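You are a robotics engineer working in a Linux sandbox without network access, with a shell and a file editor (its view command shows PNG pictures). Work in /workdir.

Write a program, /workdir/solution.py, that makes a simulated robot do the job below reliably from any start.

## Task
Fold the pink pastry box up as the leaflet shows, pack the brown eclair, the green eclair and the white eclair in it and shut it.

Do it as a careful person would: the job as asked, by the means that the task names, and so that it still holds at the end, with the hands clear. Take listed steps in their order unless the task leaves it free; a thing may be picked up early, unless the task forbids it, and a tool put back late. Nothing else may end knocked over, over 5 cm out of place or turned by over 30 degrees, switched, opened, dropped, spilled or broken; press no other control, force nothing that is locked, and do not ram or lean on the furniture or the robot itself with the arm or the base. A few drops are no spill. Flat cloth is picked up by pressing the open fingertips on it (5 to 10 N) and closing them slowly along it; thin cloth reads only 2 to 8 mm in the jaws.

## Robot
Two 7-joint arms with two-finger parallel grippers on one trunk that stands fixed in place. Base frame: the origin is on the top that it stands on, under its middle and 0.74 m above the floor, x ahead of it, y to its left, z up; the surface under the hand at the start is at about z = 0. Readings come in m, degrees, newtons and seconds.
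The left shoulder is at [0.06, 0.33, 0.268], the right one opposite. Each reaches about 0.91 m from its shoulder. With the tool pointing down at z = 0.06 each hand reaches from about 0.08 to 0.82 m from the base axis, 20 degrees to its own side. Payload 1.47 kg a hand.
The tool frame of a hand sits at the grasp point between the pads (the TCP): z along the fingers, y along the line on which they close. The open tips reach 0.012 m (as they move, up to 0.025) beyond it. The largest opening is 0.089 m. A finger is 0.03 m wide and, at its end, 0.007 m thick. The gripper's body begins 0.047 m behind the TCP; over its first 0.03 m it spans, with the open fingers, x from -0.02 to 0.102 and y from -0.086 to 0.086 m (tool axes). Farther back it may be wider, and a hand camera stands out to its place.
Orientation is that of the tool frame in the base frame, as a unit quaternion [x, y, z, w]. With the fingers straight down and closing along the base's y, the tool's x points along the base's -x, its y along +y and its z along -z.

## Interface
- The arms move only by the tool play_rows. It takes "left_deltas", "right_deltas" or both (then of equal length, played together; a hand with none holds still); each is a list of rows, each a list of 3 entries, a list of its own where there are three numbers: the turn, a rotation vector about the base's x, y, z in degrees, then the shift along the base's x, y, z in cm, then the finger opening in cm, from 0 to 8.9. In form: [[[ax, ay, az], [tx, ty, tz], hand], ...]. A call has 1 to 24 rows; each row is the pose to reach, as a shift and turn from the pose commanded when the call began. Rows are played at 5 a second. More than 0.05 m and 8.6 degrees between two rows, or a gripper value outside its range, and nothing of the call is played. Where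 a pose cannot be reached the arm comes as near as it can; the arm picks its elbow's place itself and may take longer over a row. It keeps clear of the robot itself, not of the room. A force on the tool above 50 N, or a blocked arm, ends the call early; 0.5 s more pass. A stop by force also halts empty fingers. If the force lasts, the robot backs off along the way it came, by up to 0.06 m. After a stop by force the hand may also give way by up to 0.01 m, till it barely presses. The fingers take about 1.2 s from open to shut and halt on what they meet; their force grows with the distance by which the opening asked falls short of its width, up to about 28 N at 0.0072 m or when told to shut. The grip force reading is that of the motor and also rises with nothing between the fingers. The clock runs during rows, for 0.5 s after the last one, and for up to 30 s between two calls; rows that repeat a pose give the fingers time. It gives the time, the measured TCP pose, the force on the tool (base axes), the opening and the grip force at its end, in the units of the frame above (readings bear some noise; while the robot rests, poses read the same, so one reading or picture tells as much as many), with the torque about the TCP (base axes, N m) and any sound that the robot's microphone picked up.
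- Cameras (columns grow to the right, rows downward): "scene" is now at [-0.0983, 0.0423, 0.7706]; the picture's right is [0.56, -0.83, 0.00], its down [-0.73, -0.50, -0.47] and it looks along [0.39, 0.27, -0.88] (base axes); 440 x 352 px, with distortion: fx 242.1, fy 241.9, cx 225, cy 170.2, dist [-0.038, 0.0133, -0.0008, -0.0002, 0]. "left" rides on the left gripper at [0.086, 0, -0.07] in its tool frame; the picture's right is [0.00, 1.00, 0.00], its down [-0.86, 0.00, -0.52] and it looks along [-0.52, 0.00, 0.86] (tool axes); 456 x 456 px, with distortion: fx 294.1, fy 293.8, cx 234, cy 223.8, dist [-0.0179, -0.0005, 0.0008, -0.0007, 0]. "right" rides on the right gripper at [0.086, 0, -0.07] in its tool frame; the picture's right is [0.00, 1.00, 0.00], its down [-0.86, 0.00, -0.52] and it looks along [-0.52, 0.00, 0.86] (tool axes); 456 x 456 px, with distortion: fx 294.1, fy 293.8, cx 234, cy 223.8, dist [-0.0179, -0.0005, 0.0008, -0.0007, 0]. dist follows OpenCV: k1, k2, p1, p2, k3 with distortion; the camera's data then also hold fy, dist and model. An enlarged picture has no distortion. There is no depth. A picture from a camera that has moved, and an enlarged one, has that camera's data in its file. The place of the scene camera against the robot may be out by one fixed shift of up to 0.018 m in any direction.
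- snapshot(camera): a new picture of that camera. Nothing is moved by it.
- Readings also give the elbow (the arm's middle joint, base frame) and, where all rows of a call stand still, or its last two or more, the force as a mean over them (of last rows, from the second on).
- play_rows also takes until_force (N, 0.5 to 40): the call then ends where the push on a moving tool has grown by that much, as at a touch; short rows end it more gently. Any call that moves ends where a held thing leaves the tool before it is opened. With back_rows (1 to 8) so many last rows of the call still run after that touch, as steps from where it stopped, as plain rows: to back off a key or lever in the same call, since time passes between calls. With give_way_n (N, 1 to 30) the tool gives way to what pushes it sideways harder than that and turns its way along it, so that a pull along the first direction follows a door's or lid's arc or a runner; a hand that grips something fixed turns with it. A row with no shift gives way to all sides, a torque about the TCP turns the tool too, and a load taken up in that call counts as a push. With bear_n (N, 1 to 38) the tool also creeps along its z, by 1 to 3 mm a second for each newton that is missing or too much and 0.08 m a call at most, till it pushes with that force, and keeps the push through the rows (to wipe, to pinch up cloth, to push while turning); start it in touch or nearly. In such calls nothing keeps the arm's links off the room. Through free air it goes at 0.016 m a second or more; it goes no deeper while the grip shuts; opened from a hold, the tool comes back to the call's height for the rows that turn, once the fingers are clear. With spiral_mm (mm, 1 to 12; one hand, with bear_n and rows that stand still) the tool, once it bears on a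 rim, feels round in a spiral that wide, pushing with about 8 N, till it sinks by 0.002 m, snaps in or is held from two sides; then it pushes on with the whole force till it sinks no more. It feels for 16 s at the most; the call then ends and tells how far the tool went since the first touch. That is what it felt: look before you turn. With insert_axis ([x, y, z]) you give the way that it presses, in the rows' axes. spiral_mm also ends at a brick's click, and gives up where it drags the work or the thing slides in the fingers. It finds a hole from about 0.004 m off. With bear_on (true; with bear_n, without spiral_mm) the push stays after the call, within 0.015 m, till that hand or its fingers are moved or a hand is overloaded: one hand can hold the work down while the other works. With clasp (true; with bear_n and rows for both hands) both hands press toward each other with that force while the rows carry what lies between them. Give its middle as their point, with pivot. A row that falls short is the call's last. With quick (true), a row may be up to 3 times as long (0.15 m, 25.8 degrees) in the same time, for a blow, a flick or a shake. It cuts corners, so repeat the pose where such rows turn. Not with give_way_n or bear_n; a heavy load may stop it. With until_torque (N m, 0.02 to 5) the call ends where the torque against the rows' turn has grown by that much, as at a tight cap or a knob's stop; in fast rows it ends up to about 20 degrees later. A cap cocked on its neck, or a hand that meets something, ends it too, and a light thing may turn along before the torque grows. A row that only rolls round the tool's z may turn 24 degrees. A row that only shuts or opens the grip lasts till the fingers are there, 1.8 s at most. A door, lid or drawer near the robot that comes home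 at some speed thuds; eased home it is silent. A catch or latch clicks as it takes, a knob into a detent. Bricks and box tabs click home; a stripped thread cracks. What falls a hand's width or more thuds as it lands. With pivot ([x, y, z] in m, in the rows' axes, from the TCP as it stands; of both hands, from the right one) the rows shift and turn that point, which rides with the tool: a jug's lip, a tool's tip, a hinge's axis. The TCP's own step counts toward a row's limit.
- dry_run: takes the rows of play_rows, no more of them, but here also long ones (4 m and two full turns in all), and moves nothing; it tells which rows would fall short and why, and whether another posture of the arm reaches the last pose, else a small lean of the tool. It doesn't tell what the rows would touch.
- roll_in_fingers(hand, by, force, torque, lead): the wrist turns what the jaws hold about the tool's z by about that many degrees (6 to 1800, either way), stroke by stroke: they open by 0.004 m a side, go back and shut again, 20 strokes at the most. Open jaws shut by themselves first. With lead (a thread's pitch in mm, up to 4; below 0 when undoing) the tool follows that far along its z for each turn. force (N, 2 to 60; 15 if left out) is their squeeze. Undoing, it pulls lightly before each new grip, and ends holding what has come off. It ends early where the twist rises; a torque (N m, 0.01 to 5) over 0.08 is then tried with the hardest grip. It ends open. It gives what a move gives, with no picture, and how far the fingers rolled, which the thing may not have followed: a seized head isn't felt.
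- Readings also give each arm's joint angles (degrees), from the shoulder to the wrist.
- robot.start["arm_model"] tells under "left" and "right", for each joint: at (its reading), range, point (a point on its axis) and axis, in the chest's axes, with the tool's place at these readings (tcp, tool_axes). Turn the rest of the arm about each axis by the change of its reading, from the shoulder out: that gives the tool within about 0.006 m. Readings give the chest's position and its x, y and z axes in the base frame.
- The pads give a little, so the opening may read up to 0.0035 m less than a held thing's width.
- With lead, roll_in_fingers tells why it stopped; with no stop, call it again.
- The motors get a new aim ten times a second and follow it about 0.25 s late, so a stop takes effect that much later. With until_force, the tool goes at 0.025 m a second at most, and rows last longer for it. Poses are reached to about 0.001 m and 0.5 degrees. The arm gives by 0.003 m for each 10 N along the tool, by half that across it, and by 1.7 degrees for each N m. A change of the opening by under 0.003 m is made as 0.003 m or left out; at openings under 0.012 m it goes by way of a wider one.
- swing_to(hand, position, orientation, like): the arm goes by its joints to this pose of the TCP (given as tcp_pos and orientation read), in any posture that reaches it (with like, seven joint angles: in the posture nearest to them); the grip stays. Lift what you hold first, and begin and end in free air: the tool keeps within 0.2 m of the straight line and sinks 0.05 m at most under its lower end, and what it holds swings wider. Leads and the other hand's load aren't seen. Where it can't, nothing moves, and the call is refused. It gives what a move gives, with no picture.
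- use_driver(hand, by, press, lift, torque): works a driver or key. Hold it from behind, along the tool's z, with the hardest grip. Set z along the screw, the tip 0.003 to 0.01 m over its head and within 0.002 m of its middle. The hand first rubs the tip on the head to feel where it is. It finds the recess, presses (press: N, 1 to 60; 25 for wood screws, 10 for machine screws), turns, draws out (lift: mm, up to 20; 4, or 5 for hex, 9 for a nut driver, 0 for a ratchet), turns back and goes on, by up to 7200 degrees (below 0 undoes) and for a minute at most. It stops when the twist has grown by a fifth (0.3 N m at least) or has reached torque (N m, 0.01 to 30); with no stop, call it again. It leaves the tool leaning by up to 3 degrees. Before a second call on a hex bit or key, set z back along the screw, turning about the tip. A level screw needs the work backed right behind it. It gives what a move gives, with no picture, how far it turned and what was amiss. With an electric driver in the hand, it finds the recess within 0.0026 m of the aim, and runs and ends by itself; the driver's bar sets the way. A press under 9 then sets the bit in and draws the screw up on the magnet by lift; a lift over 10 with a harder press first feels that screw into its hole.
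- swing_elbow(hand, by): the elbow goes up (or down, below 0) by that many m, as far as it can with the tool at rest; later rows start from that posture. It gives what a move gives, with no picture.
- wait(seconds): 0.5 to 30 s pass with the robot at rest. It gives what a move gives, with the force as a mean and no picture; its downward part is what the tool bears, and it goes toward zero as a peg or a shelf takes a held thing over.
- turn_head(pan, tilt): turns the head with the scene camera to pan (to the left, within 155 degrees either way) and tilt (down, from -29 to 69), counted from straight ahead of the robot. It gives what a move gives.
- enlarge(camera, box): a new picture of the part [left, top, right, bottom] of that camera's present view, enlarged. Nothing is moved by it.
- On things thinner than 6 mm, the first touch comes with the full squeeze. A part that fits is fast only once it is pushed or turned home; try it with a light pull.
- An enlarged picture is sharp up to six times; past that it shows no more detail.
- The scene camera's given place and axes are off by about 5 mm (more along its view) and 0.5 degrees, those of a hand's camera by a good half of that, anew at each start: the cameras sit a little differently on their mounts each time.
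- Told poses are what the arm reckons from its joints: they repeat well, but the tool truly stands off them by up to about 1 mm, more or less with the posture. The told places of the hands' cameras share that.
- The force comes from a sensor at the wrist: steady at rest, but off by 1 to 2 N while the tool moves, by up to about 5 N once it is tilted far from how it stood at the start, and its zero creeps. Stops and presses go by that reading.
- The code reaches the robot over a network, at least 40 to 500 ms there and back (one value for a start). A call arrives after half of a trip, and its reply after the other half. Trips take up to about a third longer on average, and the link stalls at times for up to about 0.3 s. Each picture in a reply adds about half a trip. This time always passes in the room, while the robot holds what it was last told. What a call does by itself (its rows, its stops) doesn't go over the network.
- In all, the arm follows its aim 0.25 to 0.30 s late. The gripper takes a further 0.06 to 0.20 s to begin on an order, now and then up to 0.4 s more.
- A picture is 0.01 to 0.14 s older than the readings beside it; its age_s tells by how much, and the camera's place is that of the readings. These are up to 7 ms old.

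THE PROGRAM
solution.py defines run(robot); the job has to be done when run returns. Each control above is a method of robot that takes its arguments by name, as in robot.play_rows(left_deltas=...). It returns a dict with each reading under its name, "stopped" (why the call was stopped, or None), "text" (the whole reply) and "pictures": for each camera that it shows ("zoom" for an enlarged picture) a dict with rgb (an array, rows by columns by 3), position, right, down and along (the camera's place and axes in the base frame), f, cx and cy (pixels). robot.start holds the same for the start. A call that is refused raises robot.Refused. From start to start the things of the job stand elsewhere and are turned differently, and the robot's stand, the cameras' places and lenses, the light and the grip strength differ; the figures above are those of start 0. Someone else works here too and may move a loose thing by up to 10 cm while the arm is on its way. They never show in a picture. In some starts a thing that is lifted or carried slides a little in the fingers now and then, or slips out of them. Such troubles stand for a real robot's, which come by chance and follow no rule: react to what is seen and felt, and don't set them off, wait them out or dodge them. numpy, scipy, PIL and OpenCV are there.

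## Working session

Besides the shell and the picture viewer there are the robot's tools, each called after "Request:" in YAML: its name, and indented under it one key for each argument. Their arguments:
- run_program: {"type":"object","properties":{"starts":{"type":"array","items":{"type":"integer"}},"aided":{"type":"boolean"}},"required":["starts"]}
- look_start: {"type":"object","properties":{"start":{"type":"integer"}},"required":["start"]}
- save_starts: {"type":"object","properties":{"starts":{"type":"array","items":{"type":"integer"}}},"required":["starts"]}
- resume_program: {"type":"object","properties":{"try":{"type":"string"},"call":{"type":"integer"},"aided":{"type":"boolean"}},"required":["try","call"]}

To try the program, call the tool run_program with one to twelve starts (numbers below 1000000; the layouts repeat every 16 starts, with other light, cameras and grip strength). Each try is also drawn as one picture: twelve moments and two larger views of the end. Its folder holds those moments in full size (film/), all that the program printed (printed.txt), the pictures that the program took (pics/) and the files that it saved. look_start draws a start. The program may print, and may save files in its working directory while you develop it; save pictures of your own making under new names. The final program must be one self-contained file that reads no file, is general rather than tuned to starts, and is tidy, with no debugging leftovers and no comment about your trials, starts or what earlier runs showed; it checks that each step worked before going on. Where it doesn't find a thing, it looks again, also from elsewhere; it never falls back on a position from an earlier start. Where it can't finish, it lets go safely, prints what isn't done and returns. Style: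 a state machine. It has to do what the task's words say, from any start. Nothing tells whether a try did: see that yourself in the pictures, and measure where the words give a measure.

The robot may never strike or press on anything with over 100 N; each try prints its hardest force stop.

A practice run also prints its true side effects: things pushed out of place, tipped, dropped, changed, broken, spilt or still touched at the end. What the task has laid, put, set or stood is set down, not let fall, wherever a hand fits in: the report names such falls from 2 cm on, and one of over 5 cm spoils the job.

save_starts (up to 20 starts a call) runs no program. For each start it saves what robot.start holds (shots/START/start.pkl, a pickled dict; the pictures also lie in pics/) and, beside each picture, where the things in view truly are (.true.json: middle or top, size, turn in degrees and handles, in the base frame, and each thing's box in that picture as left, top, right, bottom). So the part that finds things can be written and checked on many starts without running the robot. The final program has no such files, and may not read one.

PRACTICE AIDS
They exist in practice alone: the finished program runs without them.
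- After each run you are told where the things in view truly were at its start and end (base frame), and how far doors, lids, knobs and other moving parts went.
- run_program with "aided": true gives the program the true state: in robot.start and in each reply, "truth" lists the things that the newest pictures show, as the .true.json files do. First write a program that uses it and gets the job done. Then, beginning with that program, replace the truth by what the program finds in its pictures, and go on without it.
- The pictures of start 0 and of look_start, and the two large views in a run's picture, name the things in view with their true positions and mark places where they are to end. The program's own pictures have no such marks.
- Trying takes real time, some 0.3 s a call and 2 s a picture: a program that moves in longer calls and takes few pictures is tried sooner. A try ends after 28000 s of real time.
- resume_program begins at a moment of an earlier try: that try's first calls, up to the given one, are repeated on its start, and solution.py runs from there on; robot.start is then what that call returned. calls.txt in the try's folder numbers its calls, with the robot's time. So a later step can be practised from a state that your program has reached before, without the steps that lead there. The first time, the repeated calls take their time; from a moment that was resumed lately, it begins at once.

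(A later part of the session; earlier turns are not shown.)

Request:
run_program:
  starts: [80,81,82,83,84,85,86,87,88,89,90,91]

```text
start 80: the program ran to its end; ended at 1241 s after 655 calls; force stops 0; side effects: none; picture: runs/077_start80/film.png
truly, at the start (base frame, m): pink pastry box middle [0.124, 0.187, 0.002], turned 143.0 degrees; eclair middle [0.293, 0.477, 0.017], turned 42.0 degrees; pink pastry box inside top [0.123, 0.186, 0.003], turned 143.0 degrees; eclair middle [0.34, 0.524, 0.017], turned 45.0 degrees; eclair middle [0.387, 0.57, 0.017], turned 48.0 degrees; leaflet middle [0.281, 0.016, 0.133], turned -132.0 degrees; pink pastry box left front ear middle [0.262, 0.202, 0.002], turned to -0.0 degrees (shut 90.0, open 0.0); pink pastry box left side middle [0.206, 0.126, 0.002], turned to -0.0 degrees (shut 90.0, open 0.0); pink pastry box left back ear middle [0.15, 0.05, 0.002], turned to 0.0 degrees (shut 90.0, open 0.0); eclair tray middle [0.34, 0.524, 0.005], turned 45.0 degrees; pink pastry box front wall middle [0.18, 0.263, 0.002], turned to -0.0 degrees (shut 90.0, open 0.0); pink pastry box wall top middle [0.198, 0.286, 0.002], turned to -0.0 degrees (shut 90.0, open 0.0); pink pastry box inner wall middle [0.215, 0.309, 0.002], turned to 0.0 degrees (shut 90.0, open 0.0)
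truly, at the end (base frame, m): pink pastry box middle [0.098, 0.147, 0.002], turned -104.0 degrees
truly, parts that move: pink pastry box left front ear turns from 90 (shut) to 0 (open) degrees: -0 at the start, -4 to 122.3 on the way, 89.6 at the end; pink pastry box left side turns from 90 (shut) to 0 (open) degrees: -0 at the start, -0 to 136.8 on the way, 89.4 at the end; pink pastry box left back ear turns from 90 (shut) to 0 (open) degrees: 0 at the start, -4 to 90 on the way, 89.7 at the end; pink pastry box front wall turns from 90 (shut) to 0 (open) degrees: -0 at the start, -0.1 to 100.1 on the way, 89.5 at the end; pink pastry box wall top turns from 90 (shut) to 0 (open) degrees: -0 at the start, -0.3 to 82.1 on the way, 80.3 at the end; pink pastry box inner wall turns from 90 (shut) to 0 (open) degrees: 0 at the start, 0 to 130.8 on the way, 98.8 at the end; pink pastry box right front ear turns from 90 (shut) to 0 (open) degrees: -0 at the start, -4.3 to 122 on the way, 89.6 at the end; pink pastry box right side turns from 90 (shut) to 0 (open) degrees: -0 at the start, -0 to 137 on the way, 89.4 at the end
The box is folded, packed and shut.

start 81: the program ran to its end; ended at 364 s after 74 calls; force stops 0; side effects: none; picture: runs/077_start81/film.png
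truly, at the start (base frame, m): pink pastry box middle [0.204, -0.129, 0.002], turned -20.0 degrees; eclair middle [0.161, -0.476, 0.017], turned -180.0 degrees; pink pastry box inside top [0.205, -0.128, 0.003], turned -20.0 degrees; eclair middle [0.095, -0.48, 0.017], turned -177.0 degrees; eclair middle [0.029, -0.484, 0.017], turned -174.0 degrees; pink pastry box right lid wing middle [0.354, 0.016, 0.002], turned to 0.0 degrees (shut 90.0, open 0.0); pink pastry box right back ear middle [0.332, -0.075, 0.002], turned to 0.0 degrees (shut 90.0, open 0.0); pink pastry box lid middle [0.267, 0.044, 0.002], turned to 0.0 degrees (shut 90.0, open 0.0); pink pastry box right side middle [0.301, -0.164, 0.002], turned to -0.0 degrees (shut 90.0, open 0.0); pink pastry box lid flap middle [0.296, 0.124, 0.002], turned to 0.0 degrees (shut 90.0, open 0.0); pink pastry box back wall middle [0.236, -0.04, 0.002], turned to -0.0 degrees (shut 90.0, open 0.0); eclair tray middle [0.095, -0.48, 0.005], turned -177.0 degrees; pink pastry box right front ear middle [0.268, -0.253, 0.002], turned to -0.0 degrees (shut 90.0, open 0.0); pink pastry box left lid wing middle [0.182, 0.078, 0.002], turned to 0.0 degrees (shut 90.0, open 0.0); pink pastry box left back ear middle [0.14, -0.006, 0.002], turned to 0.0 degrees (shut 90.0, open 0.0); pink pastry box front wall middle [0.172, -0.219, 0.002], turned to -0.0 degrees (shut 90.0, open 0.0)
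truly, at the end (base frame, m): pink pastry box middle [0.204, -0.129, 0.002], turned -20.0 degrees; eclair middle [0.161, -0.476, 0.017], turned -180.0 degrees; pink pastry box inside top [0.205, -0.128, 0.003], turned -20.0 degrees; eclair middle [0.095, -0.48, 0.017], turned -177.0 degrees; eclair middle [0.029, -0.484, 0.017], turned -174.0 degrees
truly, parts that move: pink pastry box right lid wing turns from 90 (shut) to 0 (open) degrees: 0 at the start, 0 to 0 on the way, 0 at the end; pink pastry box right back ear turns from 90 (shut) to 0 (open) degrees: 0 at the start, 0 to 0 on the way, 0 at the end; pink pastry box lid turns from 90 (shut) to 0 (open) degrees: 0 at the start, 0 to 0 on the way, 0 at the end; pink pastry box right side turns from 90 (shut) to 0 (open) degrees: -0 at the start, -0 to -0 on the way, -0 at the end; pink pastry box lid flap turns from 90 (shut) to 0 (open) degrees: 0 at the start, 0 to 0 on the way, 0 at the end; pink pastry box back wall turns from 90 (shut) to 0 (open) degrees: -0 at the start, -0 to -0 on the way, -0 at the end; pink pastry box right front ear turns from 90 (shut) to 0 (open) degrees: -0 at the start, -0 to -0 on the way, -0 at the end; pink pastry box left lid wing turns from 90 (shut) to 0 (open) degrees: 0 at the start, 0 to 0 on the way, 0 at the end
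SHIFT: no place on the table serves for the next step
SHIFT: no place on the table serves for the next step
SHIFT: no place on the table serves for the next step
SHIFT: no place on the table serves for the next step
SHIFT: no place on the table serves for the next step
SHIFT: no place on the table serves for the next step
SHIFT: no place on the table serves for the next step
SHIFT: no place on the table serves for the next step
Not done: folding the left side, folding the right side, folding the left back ear, folding the right back ear, folding the left front ear, folding the right front ear, folding the front wall, folding the inner wall, folding the left lid wing, folding the right lid wing, folding the lid flap, checking the back ears, folding the back wall, packing the brown eclair, packing the green eclair, making room for the last eclair, packing the white eclair, folding the lid

start 82: the program ran to its end; ended at 1362 s after 679 calls; force stops 0; side effects: none; picture: runs/077_start82/film.png
truly, at the start (base frame, m): pink pastry box middle [0.163, 0.171, 0.002], turned 147.0 degrees; eclair middle [0.442, 0.492, 0.017], turned 150.0 degrees; pink pastry box inside top [0.162, 0.17, 0.003], turned 147.0 degrees; eclair middle [0.383, 0.522, 0.017], turned 153.0 degrees; eclair middle [0.325, 0.552, 0.017], turned 156.0 degrees; leaflet middle [0.321, 0.001, 0.133], turned -127.0 degrees; pink pastry box left side middle [0.249, 0.116, 0.002], turned to -0.0 degrees (shut 90.0, open 0.0); eclair tray middle [0.383, 0.522, 0.005], turned 153.0 degrees; pink pastry box inner wall middle [0.244, 0.299, 0.002], turned to 0.0 degrees (shut 90.0, open 0.0); pink pastry box left front ear middle [0.3, 0.196, 0.002], turned to -0.0 degrees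 (shut 90.0, open 0.0); pink pastry box left back ear middle [0.198, 0.037, 0.002], turned to 0.0 degrees (shut 90.0, open 0.0); pink pastry box wall top middle [0.229, 0.275, 0.002], turned to -0.0 degrees (shut 90.0, open 0.0); pink pastry box front wall middle [0.214, 0.251, 0.002], turned to -0.0 degrees (shut 90.0, open 0.0); pink pastry box left lid wing middle [0.139, -0.036, 0.002], turned to 0.0 degrees (shut 90.0, open 0.0); pink pastry box right front ear middle [0.128, 0.306, 0.002], turned to -0.0 degrees (shut 90.0, open 0.0); pink pastry box back wall middle [0.112, 0.091, 0.002], turned to -0.0 degrees (shut 90.0, open 0.0)
truly, at the end (base frame, m): pink pastry box middle [0.242, 0.275, 0.002], turned -177.0 degrees
truly, parts that move: pink pastry box left side turns from 90 (shut) to 0 (open) degrees: -0 at the start, -0 to 136.3 on the way, 89.5 at the end; pink pastry box inner wall turns from 90 (shut) to 0 (open) degrees: 0 at the start, 0 to 132.4 on the way, 98.1 at the end; pink pastry box left front ear turns from 90 (shut) to 0 (open) degrees: -0 at the start, -3.2 to 120.9 on the way, 89.6 at the end; pink pastry box left back ear turns from 90 (shut) to 0 (open) degrees: 0 at the start, -3.1 to 90 on the way, 89.7 at the end; pink pastry box wall top turns from 90 (shut) to 0 (open) degrees: -0 at the start, -0.4 to 82.8 on the way, 81 at the end; pink pastry box front wall turns from 90 (shut) to 0 (open) degrees: -0 at the start, -0.1 to 99.5 on the way, 89.5 at the end; pink pastry box left lid wing turns from 90 (shut) to 0 (open) degrees: 0 at the start, 0 to 166.2 on the way, 87.9 at the end; pink pastry box right front ear turns from 90 (shut) to 0 (open) degrees: -0 at the start, -4.5 to 120.9 on the way, 89.6 at the end
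FOLD: folding the front wall has not worked
The box is folded, packed and shut.

start 83: the program ran to its end; ended at 2080 s after 988 calls; force stops 0; side effects: none; picture: runs/077_start83/film.png
truly, at the start (base frame, m): pink pastry box middle [0.087, -0.156, 0.002], turned -27.0 degrees; eclair middle [0.06, -0.521, 0.017], turned -31.0 degrees; pink pastry box inside top [0.088, -0.155, 0.003], turned -27.0 degrees; eclair middle [0.119, -0.551, 0.017], turned -28.0 degrees; eclair middle [0.178, -0.581, 0.017], turned -24.0 degrees; pink pastry box right lid wing middle [0.253, -0.03, 0.002], turned to 0.0 degrees (shut 90.0, open 0.0); pink pastry box right back ear middle [0.221, -0.118, 0.002], turned to 0.0 degrees (shut 90.0, open 0.0); eclair tray middle [0.119, -0.551, 0.005], turned -28.0 degrees; pink pastry box lid flap middle [0.208, 0.084, 0.002], turned to 0.0 degrees (shut 90.0, open 0.0); pink pastry box lid middle [0.17, 0.008, 0.002], turned to 0.0 degrees (shut 90.0, open 0.0); pink pastry box right side middle [0.178, -0.202, 0.002], turned to -0.0 degrees (shut 90.0, open 0.0); pink pastry box back wall middle [0.13, -0.072, 0.002], turned to -0.0 degrees (shut 90.0, open 0.0); pink pastry box left lid wing middle [0.09, 0.052, 0.002], turned to 0.0 degrees (shut 90.0, open 0.0)
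truly, at the end (base frame, m): pink pastry box middle [0.164, -0.133, 0.002], turned -74.0 degrees; eclair middle [0.179, -0.183, 0.016], turned 105.0 degrees; pink pastry box inside top [0.166, -0.133, 0.003], turned -74.0 degrees; eclair middle [0.152, -0.086, 0.016], turned 105.0 degrees; eclair middle [0.164, -0.134, 0.016], turned 105.0 degrees
truly, parts that move: pink pastry box right lid wing turns from 90 (shut) to 0 (open) degrees: 0 at the start, 0 to 168.2 on the way, 68.1 at the end; pink pastry box right back ear turns from 90 (shut) to 0 (open) degrees: 0 at the start, -1.6 to 88.9 on the way, 86.5 at the end; pink pastry box lid flap turns from 90 (shut) to 0 (open) degrees: 0 at the start, 0 to 96.8 on the way, 47.4 at the end; pink pastry box lid turns from 90 (shut) to 0 (open) degrees: 0 at the start, -1.7 to 41.3 on the way, 20.7 at the end; pink pastry box right side turns from 90 (shut) to 0 (open) degrees: -0 at the start, -0 to 135.2 on the way, 88.8 at the end; pink pastry box back wall turns from 90 (shut) to 0 (open) degrees: -0 at the start, -0.9 to 90.7 on the way, 46.8 at the end; pink pastry box left lid wing turns from 90 (shut) to 0 (open) degrees: 0 at the start, 0 to 169 on the way, 87.1 at the end; pink pastry box right front ear turns from 90 (shut) to 0 (open) degrees: -0 at the start, -43.8 to 120 on the way, 89.6 at the end
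FOLD: the lid does not go into the box
FOLD: the lid does not go into the box
FOLD: the lid does not go into the box
FOLD: the lid does not go into the box
FOLD: the lid does not go into the box
FOLD: the lid does not go into the box
FOLD: the lid does not go into the box
FOLD: right hand would fall short: row 5 (row 5: the arm would meet the other arm; short by 0.009 m and 0.0 degrees; another posture of the arm reaches the last pose)
Not done: folding the lid

start 84: the program ran to its end; ended at 1340 s after 675 calls; force stops 0; side effects: none; picture: runs/077_start84/film.png
truly, at the start (base frame, m): pink pastry box middle [0.137, 0.196, 0.002], turned 179.0 degrees; eclair middle [0.2, 0.502, 0.017], turned 139.0 degrees; pink pastry box inside top [0.136, 0.195, 0.003], turned 179.0 degrees; eclair middle [0.148, 0.542, 0.017], turned 142.0 degrees; eclair middle [0.096, 0.583, 0.017], turned 145.0 degrees; door lever middle [-0.161, 0.886, 0.281], turned to -0.0 degrees (shut 0.0, open 40.0); leaflet middle [0.426, 0.26, 0.133], turned -93.0 degrees; pink pastry box left back ear middle [0.237, 0.1, 0.002], turned to 0.0 degrees (shut 90.0, open 0.0); pink pastry box left lid wing middle [0.224, 0.007, 0.002], turned to 0.0 degrees (shut 90.0, open 0.0); pink pastry box left side middle [0.239, 0.194, 0.002], turned to -0.0 degrees (shut 90.0, open 0.0); eclair tray middle [0.148, 0.542, 0.005], turned 142.0 degrees; pink pastry box back wall middle [0.135, 0.101, 0.002], turned to -0.0 degrees (shut 90.0, open 0.0); pink pastry box lid middle [0.133, 0.012, 0.002], turned to 0.0 degrees (shut 90.0, open 0.0); pink pastry box left front ear middle [0.24, 0.289, 0.002], turned to -0.0 degrees (shut 90.0, open 0.0); pink pastry box lid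 flap middle [0.131, -0.073, 0.002], turned to 0.0 degrees (shut 90.0, open 0.0)
truly, at the end (base frame, m): pink pastry box middle [0.137, 0.144, 0.002], turned -95.0 degrees
truly, parts that move: door lever turns from 0 (shut) to 40 (open) degrees: -0 at the start, -0 to -0 on the way, -0 at the end; pink pastry box left back ear turns from 90 (shut) to 0 (open) degrees: 0 at the start, -3.1 to 90 on the way, 89.7 at the end; pink pastry box left lid wing turns from 90 (shut) to 0 (open) degrees: 0 at the start, 0 to 165.8 on the way, 87.8 at the end; pink pastry box left side turns from 90 (shut) to 0 (open) degrees: -0 at the start, -0 to 136.3 on the way, 89.3 at the end; pink pastry box back wall turns from 90 (shut) to 0 (open) degrees: -0 at the start, -0.8 to 90.5 on the way, 87.5 at the end; pink pastry box lid turns from 90 (shut) to 0 (open) degrees: 0 at the start, -1.5 to 92.5 on the way, 92.5 at the end; pink pastry box left front ear turns from 90 (shut) to 0 (open) degrees: -0 at the start, -3.2 to 124.6 on the way, 89.6 at the end; pink pastry box lid flap turns from 90 (shut) to 0 (open) degrees: 0 at the start, 0 to 100.7 on the way, 87.2 at the end
The box is folded, packed and shut.

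start 85: the program ran to its end; ended at 1381 s after 695 calls; force stops 0; side effects: none; picture: runs/077_start85/film.png
truly, at the start (base frame, m): pink pastry box middle [0.147, -0.176, 0.002], turned 0.0 degrees; eclair middle [0.056, -0.6, 0.017], turned 48.0 degrees; pink pastry box inside top [0.147, -0.174, 0.003], turned 0.0 degrees; eclair middle [0.098, -0.549, 0.017], turned 51.0 degrees; eclair middle [0.139, -0.498, 0.017], turned 54.0 degrees; eclair tray middle [0.098, -0.549, 0.005], turned 51.0 degrees; pink pastry box right back ear middle [0.248, -0.081, 0.002], turned to 0.0 degrees (shut 90.0, open 0.0); pink pastry box right lid wing middle [0.237, 0.012, 0.002], turned to 0.0 degrees (shut 90.0, open 0.0); pink pastry box right side middle [0.249, -0.175, 0.002], turned to -0.0 degrees (shut 90.0, open 0.0); pink pastry box lid middle [0.146, 0.009, 0.002], turned to -0.0 degrees (shut 90.0, open 0.0); pink pastry box back wall middle [0.146, -0.081, 0.002], turned to -0.0 degrees (shut 90.0, open 0.0); pink pastry box right front ear middle [0.25, -0.27, 0.002], turned to -0.0 degrees (shut 90.0, open 0.0); pink pastry box lid flap middle [0.145, 0.093, 0.002], turned to 0.0 degrees (shut 90.0, open 0.0)
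truly, at the end (base frame, m): pink pastry box middle [0.183, -0.189, 0.002], turned -94.0 degrees; pink pastry box inside top [0.185, -0.189, 0.003], turned -94.0 degrees
truly, parts that move: pink pastry box right back ear turns from 90 (shut) to 0 (open) degrees: 0 at the start, -3.1 to 90 on the way, 89.5 at the end; pink pastry box right lid wing turns from 90 (shut) to 0 (open) degrees: 0 at the start, 0 to 167 on the way, 87.9 at the end; pink pastry box right side turns from 90 (shut) to 0 (open) degrees: -0 at the start, -0 to 136.3 on the way, 89.4 at the end; pink pastry box lid turns from 90 (shut) to 0 (open) degrees: -0 at the start, -1.7 to 93.6 on the way, 93.6 at the end; pink pastry box back wall turns from 90 (shut) to 0 (open) degrees: -0 at the start, -2.2 to 90.5 on the way, 87.6 at the end; pink pastry box right front ear turns from 90 (shut) to 0 (open) degrees: -0 at the start, -3.1 to 121.8 on the way, 89.6 at the end; pink pastry box lid flap turns from 90 (shut) to 0 (open) degrees: 0 at the start, 0 to 99 on the way, 86.2 at the end; pink pastry box inner wall turns from 90 (shut) to 0 (open) degrees: 0 at the start, 0 to 128.2 on the way, 100.5 at the end
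FOLD: folding the left side has not worked
The box is folded, packed and shut.

start 86: the program ran to its end; ended at 1487 s after 634 calls; force stops 0; side effects: none; picture: runs/077_start86/film.png
truly, at the start (base frame, m): pink pastry box middle [0.221, 0.262, 0.002], turned 137.0 degrees; eclair middle [0.453, 0.391, 0.017], turned 106.0 degrees; pink pastry box inside top [0.22, 0.261, 0.003], turned 137.0 degrees; eclair middle [0.432, 0.453, 0.017], turned 109.0 degrees; eclair middle [0.411, 0.516, 0.017], turned 112.0 degrees; leaflet middle [0.324, 0.027, 0.133], turned -140.0 degrees; eclair tray middle [0.432, 0.453, 0.005], turned 109.0 degrees; pink pastry box inner wall middle [0.326, 0.373, 0.002], turned to 0.0 degrees (shut 90.0, open 0.0); pink pastry box left side middle [0.296, 0.192, 0.002], turned to -0.0 degrees (shut 90.0, open 0.0); pink pastry box left front ear middle [0.361, 0.261, 0.002], turned to -0.0 degrees (shut 90.0, open 0.0); pink pastry box wall top middle [0.306, 0.352, 0.002], turned to -0.0 degrees (shut 90.0, open 0.0); pink pastry box left back ear middle [0.231, 0.124, 0.002], turned to 0.0 degrees (shut 90.0, open 0.0); pink pastry box front wall middle [0.286, 0.331, 0.002], turned to -0.0 degrees (shut 90.0, open 0.0); pink pastry box left lid wing middle [0.159, 0.063, 0.002], turned to 0.0 degrees (shut 90.0, open 0.0); pink pastry box back wall middle [0.156, 0.193, 0.002], turned to -0.0 degrees (shut 90.0, open 0.0); pink pastry box right side middle [0.147, 0.332, 0.002], turned to -0.0 degrees (shut 90.0, open 0.0)
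truly, at the end (base frame, m): pink pastry box middle [0.288, 0.295, 0.002], turned 172.0 degrees
truly, parts that move: pink pastry box inner wall turns from 90 (shut) to 0 (open) degrees: 0 at the start, 0 to 126.6 on the way, 93.7 at the end; pink pastry box left side turns from 90 (shut) to 0 (open) degrees: -0 at the start, -0 to 136.3 on the way, 89.4 at the end; pink pastry box left front ear turns from 90 (shut) to 0 (open) degrees: -0 at the start, -3.2 to 120.5 on the way, 89.6 at the end; pink pastry box wall top turns from 90 (shut) to 0 (open) degrees: -0 at the start, -0.2 to 87.4 on the way, 85.5 at the end; pink pastry box left back ear turns from 90 (shut) to 0 (open) degrees: 0 at the start, -3.2 to 90 on the way, 89.6 at the end; pink pastry box front wall turns from 90 (shut) to 0 (open) degrees: -0 at the start, -0.1 to 99.3 on the way, 89.5 at the end; pink pastry box left lid wing turns from 90 (shut) to 0 (open) degrees: 0 at the start, 0 to 167.7 on the way, 88 at the end; pink pastry box back wall turns from 90 (shut) to 0 (open) degrees: -0 at the start, -1 to 90.5 on the way, 87.6 at the end
CARRY: stopped in row 2 (left hand): the held thing left the tool; the commanded pose is now the measured one
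The box is folded, packed and shut.

start 87: the program ran to its end; ended at 1206 s after 580 calls; force stops 0; side effects: sus tray was pushed out of place; picture: runs/077_start87/film.png
truly, at the start (base frame, m): pink pastry box middle [0.076, 0.149, 0.002], turned 16.0 degrees; eclair middle [0.058, -0.185, 0.017], turned 12.0 degrees; pink pastry box inside top [0.076, 0.151, 0.003], turned 16.0 degrees; eclair middle [0.121, -0.168, 0.017], turned 15.0 degrees; eclair middle [0.185, -0.151, 0.017], turned 18.0 degrees; pink pastry box right front ear middle [0.201, 0.086, 0.002], turned to -0.0 degrees (shut 90.0, open 0.0); pink pastry box right side middle [0.175, 0.177, 0.002], turned to -0.0 degrees (shut 90.0, open 0.0); door lever middle [0.361, -0.586, 0.281], turned to -0.0 degrees (shut 0.0, open 40.0); pink pastry box right back ear middle [0.148, 0.268, 0.002], turned to 0.0 degrees (shut 90.0, open 0.0); eclair tray middle [0.121, -0.168, 0.005], turned 15.0 degrees; pink pastry box front wall middle [0.103, 0.058, 0.002], turned to -0.0 degrees (shut 90.0, open 0.0); pink pastry box wall top middle [0.111, 0.03, 0.002], turned to -0.0 degrees (shut 90.0, open 0.0); pink pastry box inner wall middle [0.119, 0.003, 0.002], turned to 0.0 degrees (shut 90.0, open 0.0); door middle [0.65, -0.586, 0.259], turned to 0.0 degrees (shut 0.0, open 100.0)
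truly, at the end (base frame, m): pink pastry box middle [0.158, -0.125, 0.002], turned -17.0 degrees; eclair middle [0.018, -0.239, 0.017], turned -16.0 degrees; pink pastry box inside top [0.159, -0.123, 0.003], turned -17.0 degrees; eclair middle [0.082, -0.254, 0.017], turned -12.0 degrees; eclair middle [0.145, -0.269, 0.017], turned -9.0 degrees; door lever middle [0.361, -0.586, 0.281], turned to -0.0 degrees (shut 0.0, open 40.0)
truly, parts that move: pink pastry box right front ear turns from 90 (shut) to 0 (open) degrees: -0 at the start, -1.3 to 118.4 on the way, 89.6 at the end; pink pastry box right side turns from 90 (shut) to 0 (open) degrees: -0 at the start, -0 to 135 on the way, 89 at the end; door lever turns from 0 (shut) to 40 (open) degrees: -0 at the start, -0 to -0 on the way, -0 at the end; pink pastry box right back ear turns from 90 (shut) to 0 (open) degrees: 0 at the start, -35.5 to 88.3 on the way, 86.4 at the end; pink pastry box front wall turns from 90 (shut) to 0 (open) degrees: -0 at the start, -0.1 to 98.8 on the way, 89.5 at the end; pink pastry box wall top turns from 90 (shut) to 0 (open) degrees: -0 at the start, -0.3 to 83 on the way, 81.2 at the end; pink pastry box inner wall turns from 90 (shut) to 0 (open) degrees: 0 at the start, 0 to 137 on the way, 97.9 at the end; door turns from 0 (shut) to 100 (open) degrees: 0 at the start, 0 to 0 on the way, 0 at the end
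PICK: the box is not where it was
SHIFT: no place on the table serves for the next step
SHIFT: no place on the table serves for the next step
SHIFT: no place on the table serves for the next step
SHIFT: no place on the table serves for the next step
SHIFT: no place on the table serves for the next step
SHIFT: no place on the table serves for the next step
SHIFT: no place on the table serves for the next step
Not done: packing the brown eclair, packing the green eclair, making room for the last eclair, packing the white eclair, folding the lid

start 88: the program ran to its end; ended at 1534 s after 728 calls; force stops 0; side effects: none; picture: runs/077_start88/film.png
truly, at the start (base frame, m): pink pastry box middle [0.098, 0.137, 0.002], turned 126.0 degrees; eclair middle [0.378, 0.317, 0.017], turned 152.0 degrees; pink pastry box inside top [0.097, 0.136, 0.003], turned 126.0 degrees; eclair middle [0.318, 0.345, 0.017], turned 155.0 degrees; eclair middle [0.259, 0.373, 0.017], turned 158.0 degrees; leaflet middle [0.305, -0.036, 0.133], turned -133.0 degrees; eclair tray middle [0.318, 0.345, 0.005], turned 155.0 degrees; pink pastry box left front ear middle [0.235, 0.11, 0.002], turned to -0.0 degrees (shut 90.0, open 0.0); pink pastry box inner wall middle [0.221, 0.226, 0.002], turned to 0.0 degrees (shut 90.0, open 0.0); pink pastry box wall top middle [0.198, 0.21, 0.002], turned to -0.0 degrees (shut 90.0, open 0.0); pink pastry box left side middle [0.158, 0.054, 0.002], turned to -0.0 degrees (shut 90.0, open 0.0); pink pastry box front wall middle [0.175, 0.193, 0.002], turned to -0.0 degrees (shut 90.0, open 0.0)
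truly, at the end (base frame, m): pink pastry box middle [0.088, 0.154, 0.002], turned -86.0 degrees
truly, parts that move: pink pastry box left front ear turns from 90 (shut) to 0 (open) degrees: -0 at the start, -3.5 to 119.6 on the way, 89.6 at the end; pink pastry box inner wall turns from 90 (shut) to 0 (open) degrees: 0 at the start, 0 to 132.4 on the way, 97.2 at the end; pink pastry box wall top turns from 90 (shut) to 0 (open) degrees: -0 at the start, -0.3 to 84.2 on the way, 82 at the end; pink pastry box left side turns from 90 (shut) to 0 (open) degrees: -0 at the start, -0 to 136.6 on the way, 89.4 at the end; pink pastry box front wall turns from 90 (shut) to 0 (open) degrees: -0 at the start, -0.1 to 99.1 on the way, 89.5 at the end; pink pastry box right front ear turns from 90 (shut) to 0 (open) degrees: -0 at the start, -1.7 to 119.8 on the way, 89.6 at the end; pink pastry box right side turns from 90 (shut) to 0 (open) degrees: -0 at the start, -0 to 135.4 on the way, 89.4 at the end; pink pastry box back wall turns from 90 (shut) to 0 (open) degrees: -0 at the start, -1 to 90.5 on the way, 87.6 at the end
The box is folded, packed and shut.

start 89: the program ran to its end; ended at 1470 s after 697 calls; force stops 0; side effects: none; picture: runs/077_start89/film.png
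truly, at the start (base frame, m): pink pastry box middle [0.151, 0.184, 0.002], turned 157.0 degrees; eclair middle [0.242, 0.431, 0.017], turned -6.0 degrees; pink pastry box inside top [0.15, 0.183, 0.003], turned 157.0 degrees; eclair middle [0.308, 0.428, 0.017], turned -3.0 degrees; eclair middle [0.374, 0.425, 0.017], turned 0.0 degrees; leaflet middle [0.364, 0.029, 0.133], turned -129.0 degrees; eclair tray middle [0.308, 0.428, 0.005], turned -3.0 degrees; pink pastry box inner wall middle [0.211, 0.324, 0.002], turned to 0.0 degrees (shut 90.0, open 0.0); pink pastry box wall top middle [0.2, 0.298, 0.002], turned to -0.0 degrees (shut 90.0, open 0.0); pink pastry box left front ear middle [0.282, 0.231, 0.002], turned to -0.0 degrees (shut 90.0, open 0.0); pink pastry box left side middle [0.245, 0.144, 0.002], turned to -0.0 degrees (shut 90.0, open 0.0); pink pastry box left back ear middle [0.207, 0.057, 0.002], turned to 0.0 degrees (shut 90.0, open 0.0); pink pastry box front wall middle [0.189, 0.271, 0.002], turned to -0.0 degrees (shut 90.0, open 0.0); door lever middle [0.371, 0.882, 0.281], turned to -0.0 degrees (shut 0.0, open 40.0); pink pastry box left lid wing middle [0.16, -0.024, 0.002], turned to 0.0 degrees (shut 90.0, open 0.0)
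truly, at the end (base frame, m): pink pastry box middle [0.136, 0.085, 0.002], turned -130.0 degrees
truly, parts that move: pink pastry box inner wall turns from 90 (shut) to 0 (open) degrees: 0 at the start, 0 to 133 on the way, 99 at the end; pink pastry box wall top turns from 90 (shut) to 0 (open) degrees: -0 at the start, -0.3 to 81.9 on the way, 80.1 at the end; pink pastry box left front ear turns from 90 (shut) to 0 (open) degrees: -0 at the start, -2.8 to 121.3 on the way, 89.6 at the end; pink pastry box left side turns from 90 (shut) to 0 (open) degrees: -0 at the start, -0 to 136.2 on the way, 89.4 at the end; pink pastry box left back ear turns from 90 (shut) to 0 (open) degrees: 0 at the start, -2.8 to 90 on the way, 89.4 at the end; pink pastry box front wall turns from 90 (shut) to 0 (open) degrees: -0 at the start, -0.1 to 100 on the way, 89.5 at the end; door lever turns from 0 (shut) to 40 (open) degrees: -0 at the start, -0 to -0 on the way, -0 at the end; pink pastry box left lid wing turns from 90 (shut) to 0 (open) degrees: 0 at the start, 0 to 168.4 on the way, 87.9 at the end
The box is folded, packed and shut.

start 90: the program ran to its end; ended at 1238 s after 635 calls; force stops 0; side effects: none; picture: runs/077_start90/film.png
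truly, at the start (base frame, m): pink pastry box middle [0.123, 0.168, 0.002], turned -171.0 degrees; eclair middle [0.194, 0.508, 0.017], turned 173.0 degrees; pink pastry box inside top [0.124, 0.166, 0.003], turned -171.0 degrees; eclair middle [0.128, 0.513, 0.017], turned 176.0 degrees; eclair middle [0.062, 0.518, 0.017], turned 179.0 degrees; door lever middle [-0.161, 0.886, 0.281], turned to -0.0 degrees (shut 0.0, open 40.0); leaflet middle [0.427, 0.29, 0.133], turned -69.0 degrees; pink pastry box left lid wing middle [0.242, -0.004, 0.002], turned to 0.0 degrees (shut 90.0, open 0.0); pink pastry box left back ear middle [0.239, 0.09, 0.002], turned to 0.0 degrees (shut 90.0, open 0.0); eclair tray middle [0.128, 0.513, 0.005], turned 176.0 degrees; pink pastry box left side middle [0.224, 0.183, 0.002], turned to -0.0 degrees (shut 90.0, open 0.0); pink pastry box lid middle [0.151, -0.015, 0.002], turned to 0.0 degrees (shut 90.0, open 0.0); pink pastry box lid flap middle [0.164, -0.098, 0.002], turned to 0.0 degrees (shut 90.0, open 0.0); pink pastry box back wall middle [0.138, 0.074, 0.002], turned to -0.0 degrees (shut 90.0, open 0.0)
truly, at the end (base frame, m): pink pastry box middle [0.27, 0.015, 0.002], turned -165.0 degrees
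truly, parts that move: door lever turns from 0 (shut) to 40 (open) degrees: -0 at the start, -0 to -0 on the way, -0 at the end; pink pastry box left lid wing turns from 90 (shut) to 0 (open) degrees: 0 at the start, 0 to 168.1 on the way, 87.9 at the end; pink pastry box left back ear turns from 90 (shut) to 0 (open) degrees: 0 at the start, -2.8 to 90 on the way, 89.5 at the end; pink pastry box left side turns from 90 (shut) to 0 (open) degrees: -0 at the start, -0 to 136.1 on the way, 89.5 at the end; pink pastry box lid turns from 90 (shut) to 0 (open) degrees: 0 at the start, -1.5 to 93.8 on the way, 93.8 at the end; pink pastry box lid flap turns from 90 (shut) to 0 (open) degrees: 0 at the start, 0 to 99.8 on the way, 85.9 at the end; pink pastry box back wall turns from 90 (shut) to 0 (open) degrees: -0 at the start, -0.6 to 90.5 on the way, 87.6 at the end; pink pastry box inner wall turns from 90 (shut) to 0 (open) degrees: 0 at the start, 0 to 125 on the way, 99.6 at the end
The box is folded, packed and shut.

start 91: the program ran to its end; ended at 1339 s after 635 calls; force stops 0; side effects: none; picture: runs/077_start91/film.png
truly, at the start (base frame, m): pink pastry box middle [0.221, 0.239, 0.002], turned 145.0 degrees; eclair middle [0.329, 0.484, 0.017], turned -14.0 degrees; pink pastry box inside top [0.22, 0.237, 0.003], turned 145.0 degrees; eclair middle [0.394, 0.472, 0.017], turned -11.0 degrees; eclair middle [0.459, 0.46, 0.017], turned -8.0 degrees; leaflet middle [0.346, 0.014, 0.133], turned -127.0 degrees; eclair tray middle [0.394, 0.472, 0.005], turned -11.0 degrees; pink pastry box inner wall middle [0.308, 0.364, 0.002], turned to 0.0 degrees (shut 90.0, open 0.0); pink pastry box wall top middle [0.291, 0.34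, 0.002], turned to -0.0 degrees (shut 90.0, open 0.0); pink pastry box left back ear middle [0.251, 0.103, 0.002], turned to 0.0 degrees (shut 90.0, open 0.0); pink pastry box left side middle [0.305, 0.181, 0.002], turned to -0.0 degrees (shut 90.0, open 0.0); pink pastry box front wall middle [0.275, 0.317, 0.002], turned to -0.0 degrees (shut 90.0, open 0.0); pink pastry box right front ear middle [0.191, 0.375, 0.002], turned to -0.0 degrees (shut 90.0, open 0.0); pink pastry box left lid wing middle [0.189, 0.033, 0.002], turned to 0.0 degrees (shut 90.0, open 0.0); pink pastry box left front ear middle [0.359, 0.259, 0.002], turned to -0.0 degrees (shut 90.0, open 0.0); pink pastry box back wall middle [0.167, 0.161, 0.002], turned to -0.0 degrees (shut 90.0, open 0.0)
truly, at the end (base frame, m): pink pastry box middle [0.232, 0.255, 0.002], turned -161.0 degrees
truly, parts that move: pink pastry box inner wall turns from 90 (shut) to 0 (open) degrees: 0 at the start, 0 to 126.3 on the way, 99 at the end; pink pastry box wall top turns from 90 (shut) to 0 (open) degrees: -0 at the start, -0.2 to 82.2 on the way, 80 at the end; pink pastry box left back ear turns from 90 (shut) to 0 (open) degrees: 0 at the start, -2.4 to 90 on the way, 89.7 at the end; pink pastry box left side turns from 90 (shut) to 0 (open) degrees: -0 at the start, -0 to 135.9 on the way, 89.4 at the end; pink pastry box front wall turns from 90 (shut) to 0 (open) degrees: -0 at the start, -0.1 to 99 on the way, 89.5 at the end; pink pastry box right front ear turns from 90 (shut) to 0 (open) degrees: -0 at the start, -5.1 to 119.7 on the way, 89.6 at the end; pink pastry box left lid wing turns from 90 (shut) to 0 (open) degrees: 0 at the start, 0 to 168.3 on the way, 87.9 at the end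; pink pastry box left front ear turns from 90 (shut) to 0 (open) degrees: -0 at the start, -2.4 to 119.7 on the way, 89.6 at the end
The box is folded, packed and shut.
```

```bash
cd /workdir; ls; wc -l src/*.py
```

```text
__pycache__
build.sh
d.sh
dev
dry.py
ed.py
fake.py
last.sh
lay.py
lays.py
lg.py
lg.sh
lk.py
mk.sh
mont.py
pics
py
res.py
runs
shots
solution.py
src
src_068
src_072
src_076
src_077
start0
topdown.py
util.py
view
   199 src/a_geometry.py
   131 src/b_arm.py
   130 src/c_rig.py
   302 src/d_plan.py
   393 src/e_see.py
   405 src/f_fold.py
   184 src/g_stage.py
   185 src/h_eyes.py
   299 src/i_move.py
   282 src/j_job.py
  2510 total
```

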